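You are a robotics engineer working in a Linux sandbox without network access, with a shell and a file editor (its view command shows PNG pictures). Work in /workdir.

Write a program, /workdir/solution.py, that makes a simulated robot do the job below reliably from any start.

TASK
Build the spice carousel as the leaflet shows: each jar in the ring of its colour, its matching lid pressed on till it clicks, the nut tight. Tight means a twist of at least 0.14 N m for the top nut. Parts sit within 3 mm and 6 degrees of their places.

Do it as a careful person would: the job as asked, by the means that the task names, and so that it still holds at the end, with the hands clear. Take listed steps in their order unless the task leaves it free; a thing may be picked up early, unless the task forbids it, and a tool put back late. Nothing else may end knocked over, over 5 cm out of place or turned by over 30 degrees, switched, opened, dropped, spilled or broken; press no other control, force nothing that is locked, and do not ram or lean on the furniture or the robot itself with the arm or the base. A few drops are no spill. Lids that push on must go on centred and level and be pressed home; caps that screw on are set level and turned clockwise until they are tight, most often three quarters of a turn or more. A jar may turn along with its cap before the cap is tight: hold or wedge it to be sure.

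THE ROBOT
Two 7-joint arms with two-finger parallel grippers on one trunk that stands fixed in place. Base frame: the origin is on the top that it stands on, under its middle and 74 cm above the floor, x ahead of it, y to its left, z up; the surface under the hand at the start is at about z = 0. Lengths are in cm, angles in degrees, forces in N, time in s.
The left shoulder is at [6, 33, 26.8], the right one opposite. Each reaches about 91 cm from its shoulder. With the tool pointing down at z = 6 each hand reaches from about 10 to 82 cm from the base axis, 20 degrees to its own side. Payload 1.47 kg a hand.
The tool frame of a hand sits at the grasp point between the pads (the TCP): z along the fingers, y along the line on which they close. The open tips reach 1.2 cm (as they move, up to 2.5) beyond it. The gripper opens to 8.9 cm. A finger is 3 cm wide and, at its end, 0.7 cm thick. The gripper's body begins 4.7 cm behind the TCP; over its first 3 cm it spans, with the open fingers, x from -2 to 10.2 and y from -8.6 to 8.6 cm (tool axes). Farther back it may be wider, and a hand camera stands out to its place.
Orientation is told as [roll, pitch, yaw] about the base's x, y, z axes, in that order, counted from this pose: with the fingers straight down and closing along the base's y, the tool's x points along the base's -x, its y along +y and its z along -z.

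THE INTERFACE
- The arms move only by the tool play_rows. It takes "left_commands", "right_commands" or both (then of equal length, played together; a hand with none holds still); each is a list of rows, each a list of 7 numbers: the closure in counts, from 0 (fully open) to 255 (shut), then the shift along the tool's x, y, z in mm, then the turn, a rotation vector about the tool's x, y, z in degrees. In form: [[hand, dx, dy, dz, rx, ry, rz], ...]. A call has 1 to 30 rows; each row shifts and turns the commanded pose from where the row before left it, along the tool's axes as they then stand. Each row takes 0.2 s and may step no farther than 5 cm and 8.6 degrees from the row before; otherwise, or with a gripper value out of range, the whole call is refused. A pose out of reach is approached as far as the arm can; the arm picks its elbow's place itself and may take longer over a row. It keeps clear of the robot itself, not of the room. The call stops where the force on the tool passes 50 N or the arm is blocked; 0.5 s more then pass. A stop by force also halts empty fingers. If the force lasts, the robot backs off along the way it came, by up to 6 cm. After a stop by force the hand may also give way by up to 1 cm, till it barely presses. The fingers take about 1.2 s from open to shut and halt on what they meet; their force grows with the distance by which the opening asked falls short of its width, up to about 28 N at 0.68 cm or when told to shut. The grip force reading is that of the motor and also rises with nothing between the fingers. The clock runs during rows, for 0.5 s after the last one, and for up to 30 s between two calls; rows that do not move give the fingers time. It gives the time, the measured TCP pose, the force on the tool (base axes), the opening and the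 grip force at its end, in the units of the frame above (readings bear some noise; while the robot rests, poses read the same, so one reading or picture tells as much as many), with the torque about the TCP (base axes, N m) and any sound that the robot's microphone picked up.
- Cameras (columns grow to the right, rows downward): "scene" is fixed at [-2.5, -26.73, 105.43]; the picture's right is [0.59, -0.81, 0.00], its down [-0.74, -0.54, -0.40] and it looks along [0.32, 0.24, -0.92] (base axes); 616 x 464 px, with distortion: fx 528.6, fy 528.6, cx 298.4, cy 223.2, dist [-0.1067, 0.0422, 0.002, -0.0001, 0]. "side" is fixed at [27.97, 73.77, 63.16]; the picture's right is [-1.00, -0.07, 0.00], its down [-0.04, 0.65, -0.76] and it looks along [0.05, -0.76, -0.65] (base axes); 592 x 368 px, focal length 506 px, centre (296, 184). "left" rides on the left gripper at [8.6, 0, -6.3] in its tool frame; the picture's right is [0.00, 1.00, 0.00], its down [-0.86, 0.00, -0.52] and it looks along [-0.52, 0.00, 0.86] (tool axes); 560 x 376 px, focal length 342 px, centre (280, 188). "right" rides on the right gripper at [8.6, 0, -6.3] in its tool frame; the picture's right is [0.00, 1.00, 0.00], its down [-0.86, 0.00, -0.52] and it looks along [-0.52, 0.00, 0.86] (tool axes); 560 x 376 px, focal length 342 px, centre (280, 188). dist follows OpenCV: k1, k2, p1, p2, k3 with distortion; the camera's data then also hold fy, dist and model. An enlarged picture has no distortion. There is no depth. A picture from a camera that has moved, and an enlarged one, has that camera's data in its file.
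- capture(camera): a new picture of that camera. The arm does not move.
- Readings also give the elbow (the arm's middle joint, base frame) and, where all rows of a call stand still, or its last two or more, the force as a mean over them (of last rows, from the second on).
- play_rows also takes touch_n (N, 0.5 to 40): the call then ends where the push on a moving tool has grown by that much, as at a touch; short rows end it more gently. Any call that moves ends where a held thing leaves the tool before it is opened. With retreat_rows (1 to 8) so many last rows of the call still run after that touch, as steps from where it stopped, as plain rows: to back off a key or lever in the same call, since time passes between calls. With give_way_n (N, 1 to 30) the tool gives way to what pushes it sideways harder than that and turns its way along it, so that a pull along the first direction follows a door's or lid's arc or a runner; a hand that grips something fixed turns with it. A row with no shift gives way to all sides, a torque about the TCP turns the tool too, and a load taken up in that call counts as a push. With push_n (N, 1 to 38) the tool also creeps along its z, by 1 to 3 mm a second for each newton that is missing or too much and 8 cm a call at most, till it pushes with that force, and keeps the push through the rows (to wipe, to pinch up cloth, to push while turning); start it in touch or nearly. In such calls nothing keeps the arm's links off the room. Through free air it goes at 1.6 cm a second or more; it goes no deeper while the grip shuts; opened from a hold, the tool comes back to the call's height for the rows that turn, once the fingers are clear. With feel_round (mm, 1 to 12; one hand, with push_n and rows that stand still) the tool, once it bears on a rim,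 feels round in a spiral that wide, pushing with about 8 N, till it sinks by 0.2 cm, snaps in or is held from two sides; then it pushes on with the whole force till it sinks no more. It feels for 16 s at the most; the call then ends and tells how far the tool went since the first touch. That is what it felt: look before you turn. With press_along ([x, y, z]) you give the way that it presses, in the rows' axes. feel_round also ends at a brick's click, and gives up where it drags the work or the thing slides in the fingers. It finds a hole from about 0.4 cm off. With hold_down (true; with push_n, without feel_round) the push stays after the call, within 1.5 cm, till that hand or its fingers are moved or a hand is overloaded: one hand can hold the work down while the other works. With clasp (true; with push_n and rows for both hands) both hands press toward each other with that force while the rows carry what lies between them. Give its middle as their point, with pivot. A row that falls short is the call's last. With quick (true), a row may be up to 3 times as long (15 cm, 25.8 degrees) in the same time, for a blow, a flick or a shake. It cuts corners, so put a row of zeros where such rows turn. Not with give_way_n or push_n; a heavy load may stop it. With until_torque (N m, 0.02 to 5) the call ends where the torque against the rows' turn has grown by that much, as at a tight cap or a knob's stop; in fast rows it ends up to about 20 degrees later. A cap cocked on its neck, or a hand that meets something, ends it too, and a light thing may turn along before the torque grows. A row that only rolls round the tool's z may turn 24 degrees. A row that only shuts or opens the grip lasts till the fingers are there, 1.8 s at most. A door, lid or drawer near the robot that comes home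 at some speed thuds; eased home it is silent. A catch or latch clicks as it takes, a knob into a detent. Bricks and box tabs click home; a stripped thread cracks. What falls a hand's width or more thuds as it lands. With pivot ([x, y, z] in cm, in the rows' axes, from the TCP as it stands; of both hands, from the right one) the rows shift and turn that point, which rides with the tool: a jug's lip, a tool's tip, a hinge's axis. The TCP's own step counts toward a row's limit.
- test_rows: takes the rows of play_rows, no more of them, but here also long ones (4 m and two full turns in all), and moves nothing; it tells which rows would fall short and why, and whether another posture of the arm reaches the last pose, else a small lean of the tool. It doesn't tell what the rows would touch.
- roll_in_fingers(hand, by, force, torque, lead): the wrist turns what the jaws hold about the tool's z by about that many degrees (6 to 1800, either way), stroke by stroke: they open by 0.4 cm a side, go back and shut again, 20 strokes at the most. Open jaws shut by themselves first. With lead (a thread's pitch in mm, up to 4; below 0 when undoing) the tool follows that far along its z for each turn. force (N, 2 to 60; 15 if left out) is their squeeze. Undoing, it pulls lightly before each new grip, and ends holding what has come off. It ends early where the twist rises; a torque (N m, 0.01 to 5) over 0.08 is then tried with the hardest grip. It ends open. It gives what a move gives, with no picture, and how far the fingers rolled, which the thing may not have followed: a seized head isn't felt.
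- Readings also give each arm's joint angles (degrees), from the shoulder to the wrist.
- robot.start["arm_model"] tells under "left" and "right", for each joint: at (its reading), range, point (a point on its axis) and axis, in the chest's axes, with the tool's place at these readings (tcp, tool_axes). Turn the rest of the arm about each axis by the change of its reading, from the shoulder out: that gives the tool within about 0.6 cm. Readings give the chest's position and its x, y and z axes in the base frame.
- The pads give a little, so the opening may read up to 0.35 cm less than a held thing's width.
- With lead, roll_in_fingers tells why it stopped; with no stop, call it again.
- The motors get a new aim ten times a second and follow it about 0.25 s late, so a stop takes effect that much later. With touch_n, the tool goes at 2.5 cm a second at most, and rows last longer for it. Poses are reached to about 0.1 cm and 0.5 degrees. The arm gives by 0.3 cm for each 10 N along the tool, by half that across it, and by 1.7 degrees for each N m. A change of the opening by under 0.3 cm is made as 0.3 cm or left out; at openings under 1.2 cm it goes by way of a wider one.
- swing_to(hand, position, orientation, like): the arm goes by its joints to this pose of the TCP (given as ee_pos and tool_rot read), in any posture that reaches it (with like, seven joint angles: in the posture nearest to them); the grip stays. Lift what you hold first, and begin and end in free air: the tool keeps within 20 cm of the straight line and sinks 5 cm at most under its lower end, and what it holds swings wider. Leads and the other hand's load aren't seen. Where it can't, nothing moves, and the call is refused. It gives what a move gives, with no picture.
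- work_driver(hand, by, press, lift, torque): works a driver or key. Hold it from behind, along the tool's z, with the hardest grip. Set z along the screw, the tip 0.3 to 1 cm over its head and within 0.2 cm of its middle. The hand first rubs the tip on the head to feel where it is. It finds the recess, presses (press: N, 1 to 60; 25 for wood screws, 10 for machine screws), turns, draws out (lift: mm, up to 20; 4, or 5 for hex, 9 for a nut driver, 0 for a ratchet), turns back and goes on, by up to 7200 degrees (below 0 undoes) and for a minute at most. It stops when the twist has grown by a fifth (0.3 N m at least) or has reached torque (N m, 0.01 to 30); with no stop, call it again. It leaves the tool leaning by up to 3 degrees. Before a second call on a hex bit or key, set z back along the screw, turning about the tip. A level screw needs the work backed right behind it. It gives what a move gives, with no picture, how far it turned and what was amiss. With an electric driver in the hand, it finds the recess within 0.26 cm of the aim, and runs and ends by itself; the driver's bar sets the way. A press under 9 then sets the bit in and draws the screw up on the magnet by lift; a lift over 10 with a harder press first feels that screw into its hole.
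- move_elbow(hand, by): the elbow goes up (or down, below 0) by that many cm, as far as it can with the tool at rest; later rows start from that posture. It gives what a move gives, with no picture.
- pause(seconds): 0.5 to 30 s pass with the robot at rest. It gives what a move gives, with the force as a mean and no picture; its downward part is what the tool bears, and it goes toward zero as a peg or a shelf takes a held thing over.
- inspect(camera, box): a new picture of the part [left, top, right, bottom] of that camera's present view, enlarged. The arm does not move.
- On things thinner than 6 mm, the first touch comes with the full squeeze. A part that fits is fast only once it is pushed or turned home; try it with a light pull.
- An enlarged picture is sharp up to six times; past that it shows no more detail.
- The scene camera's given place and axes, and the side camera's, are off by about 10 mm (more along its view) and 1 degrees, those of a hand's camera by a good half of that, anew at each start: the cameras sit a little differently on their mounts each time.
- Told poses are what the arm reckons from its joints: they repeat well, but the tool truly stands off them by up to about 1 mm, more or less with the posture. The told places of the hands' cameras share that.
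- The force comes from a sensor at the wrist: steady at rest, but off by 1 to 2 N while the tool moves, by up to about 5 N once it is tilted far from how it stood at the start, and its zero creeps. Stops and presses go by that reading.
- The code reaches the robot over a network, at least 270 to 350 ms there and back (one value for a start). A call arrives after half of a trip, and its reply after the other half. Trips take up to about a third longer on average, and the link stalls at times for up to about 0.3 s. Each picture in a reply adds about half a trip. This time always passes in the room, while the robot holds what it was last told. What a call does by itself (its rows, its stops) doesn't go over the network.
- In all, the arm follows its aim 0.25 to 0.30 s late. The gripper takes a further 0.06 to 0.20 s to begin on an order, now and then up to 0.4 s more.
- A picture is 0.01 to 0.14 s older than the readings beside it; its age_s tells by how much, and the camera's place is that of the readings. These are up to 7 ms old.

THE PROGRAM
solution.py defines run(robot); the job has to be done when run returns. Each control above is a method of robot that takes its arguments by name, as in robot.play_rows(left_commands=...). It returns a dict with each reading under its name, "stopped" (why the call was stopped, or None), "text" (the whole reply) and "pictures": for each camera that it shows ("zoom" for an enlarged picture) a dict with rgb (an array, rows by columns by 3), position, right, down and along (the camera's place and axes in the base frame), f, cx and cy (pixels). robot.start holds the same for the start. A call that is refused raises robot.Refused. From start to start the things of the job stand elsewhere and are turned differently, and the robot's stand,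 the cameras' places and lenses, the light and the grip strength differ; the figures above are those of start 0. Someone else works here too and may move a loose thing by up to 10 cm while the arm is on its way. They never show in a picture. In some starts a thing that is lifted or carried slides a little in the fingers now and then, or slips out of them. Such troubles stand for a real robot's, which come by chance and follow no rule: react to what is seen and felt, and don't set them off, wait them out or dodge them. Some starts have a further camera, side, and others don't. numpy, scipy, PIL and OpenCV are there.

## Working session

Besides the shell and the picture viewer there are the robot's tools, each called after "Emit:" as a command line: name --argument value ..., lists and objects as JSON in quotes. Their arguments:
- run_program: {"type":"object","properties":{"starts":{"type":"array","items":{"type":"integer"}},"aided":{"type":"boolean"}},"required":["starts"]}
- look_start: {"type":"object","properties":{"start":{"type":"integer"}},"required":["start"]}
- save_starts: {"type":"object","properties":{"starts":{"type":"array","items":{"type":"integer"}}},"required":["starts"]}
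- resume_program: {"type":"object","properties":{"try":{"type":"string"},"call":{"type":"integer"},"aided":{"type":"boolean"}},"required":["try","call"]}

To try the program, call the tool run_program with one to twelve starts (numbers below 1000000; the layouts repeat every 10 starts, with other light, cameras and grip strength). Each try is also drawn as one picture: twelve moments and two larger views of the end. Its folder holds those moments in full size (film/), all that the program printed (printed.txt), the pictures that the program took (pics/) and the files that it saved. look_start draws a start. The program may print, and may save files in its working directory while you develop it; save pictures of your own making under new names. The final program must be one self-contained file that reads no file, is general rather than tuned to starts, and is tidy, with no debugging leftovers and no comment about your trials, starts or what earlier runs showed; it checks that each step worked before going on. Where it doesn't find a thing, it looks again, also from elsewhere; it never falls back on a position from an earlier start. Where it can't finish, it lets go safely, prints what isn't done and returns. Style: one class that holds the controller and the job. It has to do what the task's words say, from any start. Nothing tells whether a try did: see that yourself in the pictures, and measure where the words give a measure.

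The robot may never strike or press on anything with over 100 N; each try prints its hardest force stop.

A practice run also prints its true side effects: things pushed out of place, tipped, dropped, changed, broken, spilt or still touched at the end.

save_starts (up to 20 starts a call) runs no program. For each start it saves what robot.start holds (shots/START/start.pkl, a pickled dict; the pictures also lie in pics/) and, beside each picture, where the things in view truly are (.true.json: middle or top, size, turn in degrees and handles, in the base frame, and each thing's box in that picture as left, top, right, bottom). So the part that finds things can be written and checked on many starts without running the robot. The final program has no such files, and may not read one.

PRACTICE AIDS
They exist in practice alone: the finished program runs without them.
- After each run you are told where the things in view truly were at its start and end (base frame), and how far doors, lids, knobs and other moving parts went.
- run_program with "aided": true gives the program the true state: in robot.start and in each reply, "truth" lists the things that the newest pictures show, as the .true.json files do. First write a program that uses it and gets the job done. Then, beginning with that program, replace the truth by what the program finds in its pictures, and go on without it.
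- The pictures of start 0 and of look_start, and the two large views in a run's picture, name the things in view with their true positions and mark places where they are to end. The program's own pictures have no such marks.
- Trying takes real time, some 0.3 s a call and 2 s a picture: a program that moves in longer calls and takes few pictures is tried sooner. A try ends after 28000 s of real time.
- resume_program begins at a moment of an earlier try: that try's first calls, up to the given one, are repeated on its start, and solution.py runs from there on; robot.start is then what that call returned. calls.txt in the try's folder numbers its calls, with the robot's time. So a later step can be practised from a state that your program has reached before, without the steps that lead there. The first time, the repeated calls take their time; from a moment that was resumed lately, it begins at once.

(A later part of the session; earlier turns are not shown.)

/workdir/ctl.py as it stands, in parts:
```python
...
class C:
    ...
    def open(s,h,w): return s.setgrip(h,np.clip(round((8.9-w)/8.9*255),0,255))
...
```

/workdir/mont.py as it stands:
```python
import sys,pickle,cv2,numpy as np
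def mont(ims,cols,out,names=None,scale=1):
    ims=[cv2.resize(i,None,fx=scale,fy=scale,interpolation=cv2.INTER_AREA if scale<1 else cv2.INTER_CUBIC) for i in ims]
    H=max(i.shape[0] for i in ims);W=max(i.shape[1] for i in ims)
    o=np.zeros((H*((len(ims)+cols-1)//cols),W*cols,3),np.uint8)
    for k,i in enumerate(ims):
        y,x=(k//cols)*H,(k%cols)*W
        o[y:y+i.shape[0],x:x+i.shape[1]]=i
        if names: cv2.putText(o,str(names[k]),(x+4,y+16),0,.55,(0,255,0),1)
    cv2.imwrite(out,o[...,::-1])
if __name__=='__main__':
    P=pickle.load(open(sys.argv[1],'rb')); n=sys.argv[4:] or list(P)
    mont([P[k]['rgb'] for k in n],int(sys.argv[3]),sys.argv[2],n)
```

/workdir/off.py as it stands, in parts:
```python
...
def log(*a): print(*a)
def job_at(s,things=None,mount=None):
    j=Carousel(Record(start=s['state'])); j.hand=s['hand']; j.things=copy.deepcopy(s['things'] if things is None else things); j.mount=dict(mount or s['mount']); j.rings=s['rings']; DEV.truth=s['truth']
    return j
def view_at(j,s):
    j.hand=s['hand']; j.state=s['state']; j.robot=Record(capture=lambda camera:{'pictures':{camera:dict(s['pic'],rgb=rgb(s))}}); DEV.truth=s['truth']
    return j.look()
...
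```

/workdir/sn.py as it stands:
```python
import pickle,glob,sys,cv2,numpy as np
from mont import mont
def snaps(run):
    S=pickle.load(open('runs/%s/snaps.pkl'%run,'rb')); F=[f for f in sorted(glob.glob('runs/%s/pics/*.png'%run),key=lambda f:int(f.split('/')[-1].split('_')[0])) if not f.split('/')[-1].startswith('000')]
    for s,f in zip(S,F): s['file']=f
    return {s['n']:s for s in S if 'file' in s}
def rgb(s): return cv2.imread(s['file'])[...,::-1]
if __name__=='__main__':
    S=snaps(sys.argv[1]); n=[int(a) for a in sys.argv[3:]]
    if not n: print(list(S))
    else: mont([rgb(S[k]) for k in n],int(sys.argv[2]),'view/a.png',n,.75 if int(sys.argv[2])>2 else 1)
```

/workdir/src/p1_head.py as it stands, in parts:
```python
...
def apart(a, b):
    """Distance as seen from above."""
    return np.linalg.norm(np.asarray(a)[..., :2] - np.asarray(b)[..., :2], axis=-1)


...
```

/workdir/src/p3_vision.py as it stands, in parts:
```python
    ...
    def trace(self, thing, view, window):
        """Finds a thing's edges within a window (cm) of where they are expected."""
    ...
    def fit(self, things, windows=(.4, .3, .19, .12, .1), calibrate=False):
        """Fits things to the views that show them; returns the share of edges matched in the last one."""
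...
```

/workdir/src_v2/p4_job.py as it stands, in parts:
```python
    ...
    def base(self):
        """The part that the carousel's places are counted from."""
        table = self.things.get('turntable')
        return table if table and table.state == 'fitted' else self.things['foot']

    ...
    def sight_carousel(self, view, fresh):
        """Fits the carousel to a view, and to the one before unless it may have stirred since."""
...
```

```bash
cd /workdir; cat > t16.py <<'EOF'
from off import *
import re,collections
R=collections.defaultdict(list); Q=collections.defaultdict(list)
for k in (20,23,24,26,28):
    run='017_start%d'%k; S=snaps(run); L=[l.split() for l in open('runs/%s/log.txt'%run) if re.match(r' *\d+ +[\d.]+ ',l)]
    for a,w in enumerate(L):
        n=int(w[0])
        if n not in S: continue
        s=S[n]
        if w[2]=='sight' and s['state'][s['hand']+'_ee_pos'][2]>20:
            j=job_at(s); v=view_at(j,s)
            for t in j.things.values():
                if t.state=='loose':
                    m=j.trace(t,v,.3); T=s['truth'].get(t.name)
                    if len(m.points)>=30:
                        p=t.pos.copy(); t.views=[v]; mm=j.fit([t],(.3,.19,.12)); d=apart(p,t.pos); t.pos=p
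                        R[t.kind].append((mm,len(m.points),k,n,t.name,round(float(apart(T['centre'],p)),1) if T else -1))
        if w[2]=='carousel' and L[a-1][2] in('lower','press','nut','>>') :
            j=job_at(s); v=view_at(j,s); b=j.base()
            if abs(s['state'][s['hand']+'_opening']-5.4)>1.5: continue
            name=[x for x in L[:a] if x[2]=='BRING'][-1]; name=name[3]+' '+name[4] if name[4] in('jar','lid') else name[3]
            t=j.things[name]
            if t.state!='fitted': continue
            for x in j.things.values(): x.views=[]
            j.sight_carousel.__func__; note=lambda *a:None; j.sight_carousel(v,True)
            if t is b: continue
            p=t.pos.copy(); t.views=[v]; mm=j.fit([t]); Q[t.kind].append((mm,len(j.trace(t,v,.2).points),*(t.pos-p).round(2),k,n))
for k,r in R.items():
    r.sort(); print(k,len(r),[(round(float(x[0]),2),)+x[1:] for x in r[:7]],'%.2f'%r[len(r)//10][0])
for k,r in Q.items():
    r=np.array(r); print(k,len(r),'match',np.sort(r[:,0])[:4].round(2),'pts',r[:,1].min(),'dxy',np.sort(np.hypot(r[:,2],r[:,3]))[-3:].round(2),'dz',r[:,4].min(),r[:,4].max())
EOF
time python3 t16.py
```

```text
  carousel foot m 0.69 [ 39.78 -11.81   0.04] d [-0.05  0.01  0.01] lean [0.0, -0.0] yaw 0.0 err [-0.12, -0.11, -0.01] tilt 0 
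  carousel turntable m 0.88 [ 39.52 -11.88   2.86] d [0.01 0.17 0.12] lean [0.0, 0.0] yaw -4.4 err [0.02, 0.02, 0.06] tilt 0 
  carousel turntable m 0.80 [ 39.53 -11.94   2.84] d [0.01 0.04 0.01] lean [0.0, -0.1] yaw -4.5 err [0.03, -0.04, 0.04] tilt 0 
  carousel turntable m 0.84 [ 39.53 -11.97   2.85] d [ 0.01 -0.   -0.02] lean [0.0, -0.0] yaw -4.5 err [0.03, -0.07, 0.05] tilt 0 
  carousel turntable m 0.86 [ 39.42 -11.88   2.71] d [ 0.05 -0.04  0.04] lean [-0.1, -0.2] yaw -4.5 err [-0.18, 0.02, -0.09] tilt 0 
  carousel turntable m 0.81 [ 39.44 -11.9    2.74] d [ 0.01 -0.02  0.03] lean [-0.2, -0.2] yaw -3.9 err [-0.16, -0.0, -0.06] tilt 0 
  carousel turntable m 0.81 [ 39.47 -11.9    2.8 ] d [-0.03 -0.02  0.06] lean [-1.1, -0.9] yaw -3.4 err [-0.06, -0.03, -0.1] tilt 1 
  carousel turntable m 0.83 [ 39.54 -11.82   2.8 ] d [ 0.04 -0.02  0.06] lean [-0.3, -1.2] yaw -3.2 err [0.03, 0.03, -0.1] tilt 2 
  carousel turntable m 0.84 [ 39.53 -11.79   2.72] d [ 0.01 -0.01 -0.05] lean [0.3, 0.1] yaw -3.5 err [-0.07, 0.12, -0.08] tilt 0 
  carousel turntable m 0.78 [ 39.49 -11.87   2.71] d [ 0.   -0.04  0.03] lean [0.0, -0.1] yaw -3.9 err [-0.11, 0.03, -0.09] tilt 0 
  carousel turntable m 0.73 [ 39.49 -11.85   2.72] d [ 0.02 -0.01  0.07] lean [-0.2, -0.0] yaw -4.2 err [-0.12, 0.05, -0.08] tilt 0 
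  carousel turntable m 0.66 [ 39.49 -11.83   2.72] d [0.03 0.01 0.  ] lean [0.0, 0.0] yaw -4.3 err [-0.11, 0.07, -0.08] tilt 0 
  carousel turntable m 0.76 [ 39.53 -11.89   2.62] d [ 0.03 -0.05 -0.02] lean [0.1, -0.0] yaw -2.8 err [-0.07, 0.01, -0.18] tilt 0 
  carousel turntable m 0.75 [ 39.51 -11.83   2.72] d [ 0.    0.11 -0.01] lean [-0.0, 0.0] yaw 0.6 err [-0.09, 0.07, -0.08] tilt 0 
  carousel turntable m 0.72 [ 39.49 -11.87   2.73] d [-0.03 -0.02  0.03] lean [0.2, 0.2] yaw 2.5 err [0.0, 0.04, -0.07] tilt 0 
  carousel turntable m 0.72 [ 39.47 -11.84   2.72] d [-0.01 -0.07  0.07] lean [0.2, 0.2] yaw 2.4 err [-0.02, 0.06, -0.08] tilt 0 
  carousel turntable m 0.79 [ 39.43 -11.91   2.72] d [-0.   -0.06  0.08] lean [0.1, -0.1] yaw 0.1 err [-0.07, -0.01, -0.08] tilt 0 
  carousel turntable m 0.71 [ 39.48 -11.87   2.7 ] d [ 0.05 -0.06  0.07] lean [-0.0, -0.1] yaw -2.8 err [-0.02, 0.03, -0.1] tilt 0 
  carousel turntable m 0.70 [ 39.5  -11.89   2.69] d [ 0.09 -0.04  0.08] lean [0.1, -0.0] yaw -3.6 err [0.0, 0.1, -0.11] tilt 0 
  carousel turntable m 0.71 [ 39.5  -11.95   2.66] d [0.08 0.02 0.04] lean [0.1, -0.0] yaw -2.1 err [-0.1, 0.05, -0.14] tilt 0 
  carousel foot m 0.51 [38.58 -1.57  0.08] d [-0.52  0.17  0.02] lean [0.0, -0.0] yaw 0.0 err [0.19, 0.03, 0.03] tilt 0 
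  carousel turntable m 0.88 [38.26 -1.47  2.87] d [-0.04 -0.01  0.04] lean [0.0, -0.0] yaw -10.8 err [-0.14, 0.03, 0.07] tilt 0 
  carousel turntable m 0.85 [38.32 -1.46  2.8 ] d [-0.01  0.01  0.02] lean [-0.0, 0.0] yaw -10.9 err [-0.08, 0.04, 0.0] tilt 0 
  carousel turntable m 0.80 [38.33 -1.44  2.78] d [0.04 0.   0.01] lean [-0.0, -0.0] yaw -10.9 err [-0.07, 0.05, -0.02] tilt 0 
  carousel turntable m 0.86 [38.6  -1.58  2.75] d [0.   0.02 0.03] lean [-0.0, -0.4] yaw -10.9 err [0.2, 0.0, -0.05] tilt 0 
  carousel turntable m 0.85 [38.54 -1.59  2.79] d [-0.04 -0.01  0.02] lean [-0.0, -0.1] yaw -10.5 err [0.14, 0.0, -0.01] tilt 0 
  carousel turntable m 0.84 [38.49 -1.56  2.86] d [-0.01  0.    0.1 ] lean [-1.0, -0.8] yaw -9.7 err [0.06, 0.01, -0.04] tilt 2 
  carousel turntable m 0.80 [38.45 -1.55  2.83] d [-0.02  0.01  0.02] lean [-0.4, -0.7] yaw -9.2 err [0.03, 0.03, 0.03] tilt 1 
  carousel turntable m 0.79 [38.45 -1.6   2.76] d [ 0.02 -0.   -0.02] lean [-0.2, 0.1] yaw -9.3 err [0.05, -0.1, -0.04] tilt 0 
  carousel turntable m 0.73 [38.5  -1.52  2.78] d [-0.06 -0.   -0.04] lean [0.1, 0.0] yaw -9.6 err [0.1, -0.02, -0.02] tilt 0 
  carousel turntable m 0.72 [38.5  -1.55  2.8 ] d [ 0.03 -0.03  0.04] lean [0.1, 0.1] yaw -9.8 err [0.1, -0.05, -0.0] tilt 0 
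  carousel turntable m 0.74 [38.45 -1.57  2.81] d [ 0.05 -0.02 -0.01] lean [-0.2, -0.0] yaw -9.7 err [0.04, -0.07, 0.01] tilt 0 
  carousel turntable m 0.77 [38.59 -1.55  2.73] d [ 0.11  0.01 -0.04] lean [0.0, 0.0] yaw -8.4 err [0.19, 0.05, -0.07] tilt 0 
  carousel turntable m 0.68 [38.53 -1.57  2.74] d [ 0.03  0.07 -0.03] lean [0.2, 0.3] yaw -5.7 err [0.14, -0.06, -0.06] tilt 0 
  carousel turntable m 0.66 [38.46 -1.6   2.78] d [-0.01 -0.04  0.05] lean [-0.1, 0.1] yaw -4.8 err [0.06, -0.09, -0.02] tilt 0 
  carousel turntable m 0.67 [38.43 -1.63  2.78] d [ 0.01 -0.04  0.04] lean [-0.2, 0.2] yaw -4.8 err [0.12, -0.13, -0.02] tilt 0 
  carousel turntable m 0.68 [38.57 -1.66  2.8 ] d [ 0.01 -0.07  0.04] lean [0.1, -0.1] yaw -5.7 err [0.27, -0.07, -0.0] tilt 0 
  carousel turntable m 0.74 [38.51 -1.61  2.82] d [ 0.06 -0.04  0.08] lean [0.1, 0.1] yaw -7.6 err [0.21, -0.01, 0.02] tilt 0 
  carousel turntable m 0.72 [38.41 -1.65  2.77] d [-0.01 -0.04 -0.01] lean [-0.0, 0.3] yaw -9.1 err [0.11, -0.04, -0.03] tilt 0 
  carousel turntable m 0.73 [38.44 -1.74  2.73] d [ 0.12 -0.01  0.01] lean [-0.2, 0.1] yaw -7.8 err [0.03, -0.14, -0.07] tilt 0 
  carousel foot m 0.71 [ 41.31 -14.48  -0.01] d [-0.03 -0.03 -0.02] lean [-0.0, 0.0] yaw 0.0 err [-0.09, -0.18, -0.06] tilt 0 
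  carousel turntable m 0.89 [ 41.31 -14.39   2.79] d [ 0.1  -0.01 -0.06] lean [-0.0, 0.0] yaw -1.0 err [0.01, -0.09, -0.01] tilt 0 
  carousel turntable m 0.86 [ 41.19 -14.37   2.76] d [-0.04  0.05 -0.01] lean [-0.0, 0.0] yaw -1.0 err [-0.11, -0.07, -0.04] tilt 0 
  carousel turntable m 0.84 [ 41.18 -14.46   2.75] d [-0.06 -0.14  0.02] lean [-0.0, -0.0] yaw -2.2 err [-0.12, -0.06, -0.05] tilt 0 
  carousel turntable m 0.79 [ 41.28 -14.51   2.77] d [ 0.08 -0.02  0.02] lean [-0.4, -0.0] yaw -2.3 err [-0.03, -0.11, -0.03] tilt 0 
  carousel turntable m 0.74 [ 41.42 -14.52   2.76] d [ 0.02  0.02 -0.  ] lean [-0.3, -0.3] yaw -2.2 err [0.11, -0.13, -0.04] tilt 0 
  carousel turntable m 0.77 [ 41.42 -14.53   2.8 ] d [0.01 0.01 0.05] lean [-1.1, -0.9] yaw -1.8 err [0.08, -0.06, -0.11] tilt 2 
  carousel turntable m 0.79 [ 41.37 -14.5    2.8 ] d [-0.   -0.02 -0.02] lean [-0.6, -1.3] yaw -1.8 err [0.05, -0.04, -0.1] tilt 2 
  carousel turntable m 0.82 [ 41.34 -14.5    2.76] d [-0.01  0.01 -0.11] lean [-0.1, -0.2] yaw -2.2 err [0.04, -0.11, -0.04] tilt 0 
  carousel turntable m 0.66 [ 41.44 -14.52   2.79] d [0.06 0.03 0.04] lean [-0.2, -0.1] yaw -2.4 err [0.13, -0.12, -0.01] tilt 0 
  carousel turntable m 0.68 [ 41.43 -14.57   2.82] d [-0.03 -0.03 -0.05] lean [-0.1, 0.2] yaw -2.8 err [0.13, -0.16, 0.02] tilt 0 
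  carousel turntable m 0.70 [ 41.4  -14.59   2.8 ] d [ 0.   -0.02 -0.04] lean [-0.2, -0.2] yaw -3.0 err [0.09, -0.19, -0.0] tilt 0 
  carousel turntable m 0.70 [ 41.42 -14.58   2.79] d [ 0.02  0.01 -0.01] lean [0.1, 0.1] yaw 0.3 err [0.02, -0.07, -0.01] tilt 0 
  carousel turntable m 0.70 [ 41.37 -14.54   2.76] d [-0.05  0.03 -0.04] lean [0.1, -0.0] yaw 3.7 err [0.07, -0.14, -0.04] tilt 0 
  carousel turntable m 0.68 [ 41.35 -14.5    2.73] d [-0.04 -0.02 -0.01] lean [0.1, 0.1] yaw 5.7 err [0.05, -0.1, -0.07] tilt 0 
  carousel turntable m 0.68 [ 41.38 -14.53   2.78] d [ 0.07 -0.02  0.01] lean [-0.1, -0.0] yaw 4.7 err [0.08, -0.13, -0.02] tilt 0 
  carousel turntable m 0.71 [ 41.3  -14.58   2.81] d [-0.03 -0.01 -0.  ] lean [-0.0, -0.1] yaw 1.4 err [0.1, -0.18, 0.01] tilt 0 
  carousel turntable m 0.69 [ 41.37 -14.57   2.81] d [ 0.02 -0.03  0.02] lean [0.1, -0.1] yaw -2.6 err [0.17, -0.07, 0.01] tilt 0 
  carousel turntable m 0.72 [ 41.33 -14.66   2.75] d [ 0.03 -0.1  -0.03] lean [-0.0, 0.1] yaw -3.5 err [0.03, -0.16, -0.05] tilt 0 
  carousel turntable m 0.72 [ 41.43 -14.62   2.76] d [0.11 0.06 0.03] lean [-0.3, 0.1] yaw 0.5 err [0.02, -0.12, -0.04] tilt 0 
  carousel foot m 0.70 [ 41.59 -14.18  -0.02] d [-0.12 -0.04 -0.08] lean [0.0, -0.0] yaw -0.0 err [-0.21, 0.01, -0.07] tilt 0 
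  carousel turntable m 0.85 [ 41.6  -14.16   2.75] d [ 0.12  0.12 -0.1 ] lean [0.0, -0.0] yaw -0.8 err [-0.2, -0.06, -0.05] tilt 0 
  carousel turntable m 0.87 [ 41.54 -13.93   2.82] d [-0.02  0.04 -0.01] lean [0.0, 0.0] yaw -0.7 err [-0.26, 0.17, 0.02] tilt 0 
  carousel turntable m 0.82 [ 41.51 -14.06   2.69] d [-0.09 -0.06  0.03] lean [-0.0, -0.0] yaw -3.8 err [-0.19, 0.14, -0.11] tilt 0 
  carousel turntable m 0.83 [ 41.62 -14.13   2.73] d [0.14 0.01 0.07] lean [-0.3, -0.2] yaw -4.8 err [-0.19, 0.06, -0.07] tilt 0 
  carousel turntable m 0.77 [ 41.72 -14.14   2.72] d [-0.02  0.08  0.02] lean [-0.1, -0.4] yaw -4.4 err [-0.08, -0.05, -0.08] tilt 0 
  carousel turntable m 0.78 [ 41.78 -14.06   2.81] d [-0.02  0.05  0.03] lean [-1.0, -1.0] yaw -3.7 err [0.05, 0.1, -0.09] tilt 2 
  carousel turntable m 0.76 [ 41.73 -14.16   2.82] d [ 0.01 -0.01 -0.01] lean [-0.4, -1.3] yaw -3.8 err [0.02, -0.01, -0.09] tilt 2 
  carousel turntable m 0.76 [ 41.65 -14.22   2.75] d [-0.02  0.07 -0.03] lean [0.1, 0.1] yaw 2.6 err [-0.05, -0.02, -0.05] tilt 0 
  carousel turntable m 0.73 [ 41.67 -14.12   2.64] d [-0.08 -0.02 -0.08] lean [0.1, 0.1] yaw 2.2 err [-0.03, 0.09, -0.16] tilt 0 
  carousel turntable m 0.72 [ 41.76 -14.18   2.75] d [ 0.12 -0.06  0.1 ] lean [-0.1, 0.1] yaw 8.7 err [0.06, 0.02, -0.05] tilt 0 
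  carousel turntable m 0.76 [ 41.73 -14.23   2.75] d [0.04 0.04 0.01] lean [-0.1, -0.1] yaw 9.0 err [0.03, -0.03, -0.05] tilt 0 
  carousel turntable m 0.72 [ 41.76 -14.15   2.84] d [0.02 0.01 0.08] lean [-0.1, -0.2] yaw 12.0 err [-0.04, 0.05, 0.04] tilt 0 
  carousel turntable m 0.68 [ 41.73 -14.13   2.81] d [-0.05  0.03  0.01] lean [0.1, 0.2] yaw 14.9 err [0.03, -0.02, 0.01] tilt 0 
  carousel turntable m 0.66 [ 41.67 -14.19   2.85] d [-0.03 -0.05  0.05] lean [0.2, 0.1] yaw 16.5 err [-0.03, -0.09, 0.05] tilt 0 
  carousel turntable m 0.68 [ 41.71 -14.21   2.8 ] d [-0.03  0.01 -0.04] lean [-0.2, -0.0] yaw 15.5 err [0.01, -0.12, 0.0] tilt 0 
  carousel turntable m 0.71 [ 41.79 -14.16   2.82] d [-0.02 -0.06  0.04] lean [0.1, -0.1] yaw 14.3 err [0.2, 0.03, 0.02] tilt 0 
  carousel turntable m 0.74 [ 41.71 -14.14   2.76] d [ 0.02 -0.01  0.02] lean [0.2, -0.1] yaw 12.0 err [0.12, 0.06, -0.04] tilt 0 
  carousel turntable m 0.69 [ 41.69 -14.24   2.75] d [ 0.03 -0.06 -0.02] lean [0.0, 0.1] yaw 12.1 err [-0.01, -0.04, -0.05] tilt 0 
  carousel turntable m 0.66 [ 41.92 -14.16   2.71] d [ 0.12  0.03 -0.05] lean [-0.1, -0.0] yaw 13.5 err [0.12, 0.04, -0.09] tilt 0 
  carousel foot m 0.71 [ 34.73 -13.85  -0.02] d [-0.08 -0.07 -0.07] lean [-0.0, 0.0] yaw 0.0 err [-0.08, -0.05, -0.07] tilt 0 
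  carousel turntable m 0.89 [ 34.82 -13.83   2.78] d [ 0.02  0.01 -0.05] lean [-0.0, 0.0] yaw -1.2 err [-0.08, -0.03, -0.02] tilt 0 
  carousel turntable m 0.91 [ 34.84 -13.71   2.74] d [-0.    0.04 -0.01] lean [-0.0, 0.0] yaw -1.1 err [-0.06, 0.09, -0.06] tilt 0 
  carousel turntable m 0.85 [ 34.75 -13.71   2.75] d [ 0.06 -0.01  0.03] lean [-0.0, -0.0] yaw -1.1 err [-0.15, 0.08, -0.05] tilt 0 
  carousel turntable m 0.85 [ 34.9  -13.71   2.76] d [0.07 0.12 0.02] lean [-0.1, -0.1] yaw -1.7 err [0.09, 0.09, -0.04] tilt 0 
  carousel turntable m 0.83 [ 34.89 -13.72   2.82] d [ 0.   -0.02  0.07] lean [0.1, -0.0] yaw -1.4 err [0.09, 0.08, 0.02] tilt 0 
  carousel turntable m 0.85 [ 34.86 -13.76   2.81] d [ 0.01 -0.07  0.06] lean [-0.2, -0.4] yaw -1.3 err [0.05, 0.03, 0.01] tilt 1 
  carousel turntable m 0.83 [ 34.83 -13.79   2.83] d [ 0.02 -0.03  0.06] lean [-0.1, -0.8] yaw -1.4 err [0.03, -0.02, 0.03] tilt 1 
  carousel turntable m 0.84 [ 34.87 -13.79   2.8 ] d [ 0.03 -0.   -0.01] lean [0.1, 0.1] yaw -1.6 err [0.07, 0.01, 0.0] tilt 0 
  carousel turntable m 0.78 [ 34.88 -13.64   2.78] d [-0.01  0.03 -0.  ] lean [0.0, -0.0] yaw -2.2 err [0.08, 0.16, -0.02] tilt 0 
  carousel turntable m 0.79 [ 34.85 -13.68   2.79] d [-0.   -0.01  0.04] lean [-0.0, 0.2] yaw -2.6 err [0.05, 0.13, -0.01] tilt 0 
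  carousel turntable m 0.66 [ 34.85 -13.73   2.83] d [ 0.03 -0.01  0.02] lean [-0.2, 0.0] yaw -2.5 err [0.05, 0.07, 0.03] tilt 0 
  carousel turntable m 0.70 [ 34.95 -13.7    2.78] d [ 0.05 -0.04  0.06] lean [-0.2, 0.1] yaw -0.6 err [0.05, 0.1, -0.02] tilt 0 
  carousel turntable m 0.75 [ 34.92 -13.71   2.84] d [-0.04  0.03  0.01] lean [0.1, 0.1] yaw 2.9 err [0.13, -0.01, 0.04] tilt 0 
  carousel turntable m 0.76 [ 34.86 -13.75   2.83] d [-0.03 -0.04  0.04] lean [0.2, 0.1] yaw 4.6 err [0.06, -0.04, 0.03] tilt 0 
  carousel turntable m 0.77 [ 34.84 -13.78   2.8 ] d [-0.02 -0.03  0.04] lean [-0.1, 0.1] yaw 4.3 err [0.04, -0.08, 0.0] tilt 0 
  carousel turntable m 0.71 [ 34.93 -13.72   2.81] d [ 0.   -0.03  0.01] lean [0.1, -0.1] yaw 1.8 err [0.13, 0.08, 0.01] tilt 0 
  carousel turntable m 0.72 [ 34.84 -13.75   2.76] d [ 0.01 -0.08  0.02] lean [0.1, 0.1] yaw -0.7 err [0.05, 0.05, -0.04] tilt 0 
  carousel turntable m 0.72 [ 34.77 -13.81   2.7 ] d [ 0.02 -0.05 -0.02] lean [-0.0, 0.1] yaw -1.3 err [-0.03, -0.01, -0.1] tilt 0 
  carousel turntable m 0.73 [ 35.   -13.79   2.69] d [ 0.03 -0.06  0.05] lean [0.1, 0.0] yaw -1.3 err [0.2, 0.01, -0.11] tilt 0 
turntable 11 [(0.87, 296, 23, 36, 'turntable', 0.1), (0.88, 601, 23, 80, 'turntable', 0.1), (0.89, 611, 24, 61, 'turntable', 0.1), (0.91, 631, 20, 57, 'turntable', 0.1), (0.91, 630, 26, 79, 'turntable', 0.2), (0.91, 616, 28, 58, 'turntable', 0.1), (0.92, 472, 24, 35, 'turntable', 0.1)] 0.88
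nut 21 [(0.0, 47, 24, 116, 'nut', 5.8), (0.05, 47, 28, 111, 'nut', 9.4), (0.71, 46, 24, 127, 'nut', 0.1), (0.73, 46, 23, 129, 'nut', 0.2), (0.75, 46, 24, 106, 'nut', 0.0), (0.75, 47, 28, 122, 'nut', 0.1), (0.75, 47, 28, 101, 'nut', 0.1)] 0.71
sleeve 15 [(0.9, 38, 23, 36, 'sleeve', 0.2), (0.9, 75, 20, 35, 'sleeve', 0.2), (0.91, 60, 26, 79, 'sleeve', 0.2), (0.93, 75, 26, 101, 'sleeve', 0.2), (0.93, 75, 23, 55, 'sleeve', 0.2), (0.95, 75, 20, 80, 'sleeve', 0.2), (0.95, 75, 23, 105, 'sleeve', 0.2)] 0.90
washer 7 [(0.6, 91, 26, 35, 'washer', 0.2), (0.63, 91, 23, 36, 'washer', 0.2), (0.67, 91, 20, 35, 'washer', 0.1), (0.69, 94, 24, 35, 'washer', 0.1), (0.71, 91, 26, 55, 'washer', 0.1), (0.74, 94, 28, 35, 'washer', 0.1), (0.77, 91, 23, 55, 'washer', 0.2)] 0.60
jar 134 [(0.64, 86, 23, 80, 'green jar', 0.1), (0.67, 33, 26, 209, 'black jar', 0.1), (0.72, 91, 20, 147, 'blue jar', 0.1), (0.75, 109, 23, 80, 'black jar', 0.1), (0.77, 31, 28, 187, 'black jar', 0.1), (0.78, 109, 26, 101, 'black jar', 0.1), (0.83, 90, 24, 254, 'black jar', 0.1)] 0.88
lid 279 [(0.64, 42, 20, 167, 'white lid', -1), (0.66, 41, 24, 356, 'white lid', -1), (0.7, 42, 26, 426, 'white lid', -1), (0.72, 43, 26, 308, 'purple lid', -1), (0.73, 41, 24, 294, 'white lid', -1), (0.74, 41, 26, 209, 'white lid', -1), (0.74, 39, 24, 234, 'white lid', -1)] 0.83
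washer 5 match [0.53 0.56 0.6  0.63] pts 91.0 dxy [0.1  0.1  0.23] dz 0.01 0.03
sleeve 5 match [0.89 0.92 0.94 0.95] pts 70.0 dxy [0.11 0.11 0.17] dz -0.03 -0.0
nut 5 match [0.73 0.82 0.85 0.88] pts 42.0 dxy [0.04 0.09 0.11] dz 0.02 0.03
jar 40 match [0.61 0.63 0.66 0.67] pts 94.0 dxy [0.08 0.08 0.09] dz -0.01 0.04
lid 40 match [0.78 0.8  0.8  0.82] pts 39.0 dxy [0.11 0.11 0.15] dz -0.01 0.04
real	0m16.406s
user	0m16.591s
sys	0m0.124s
```

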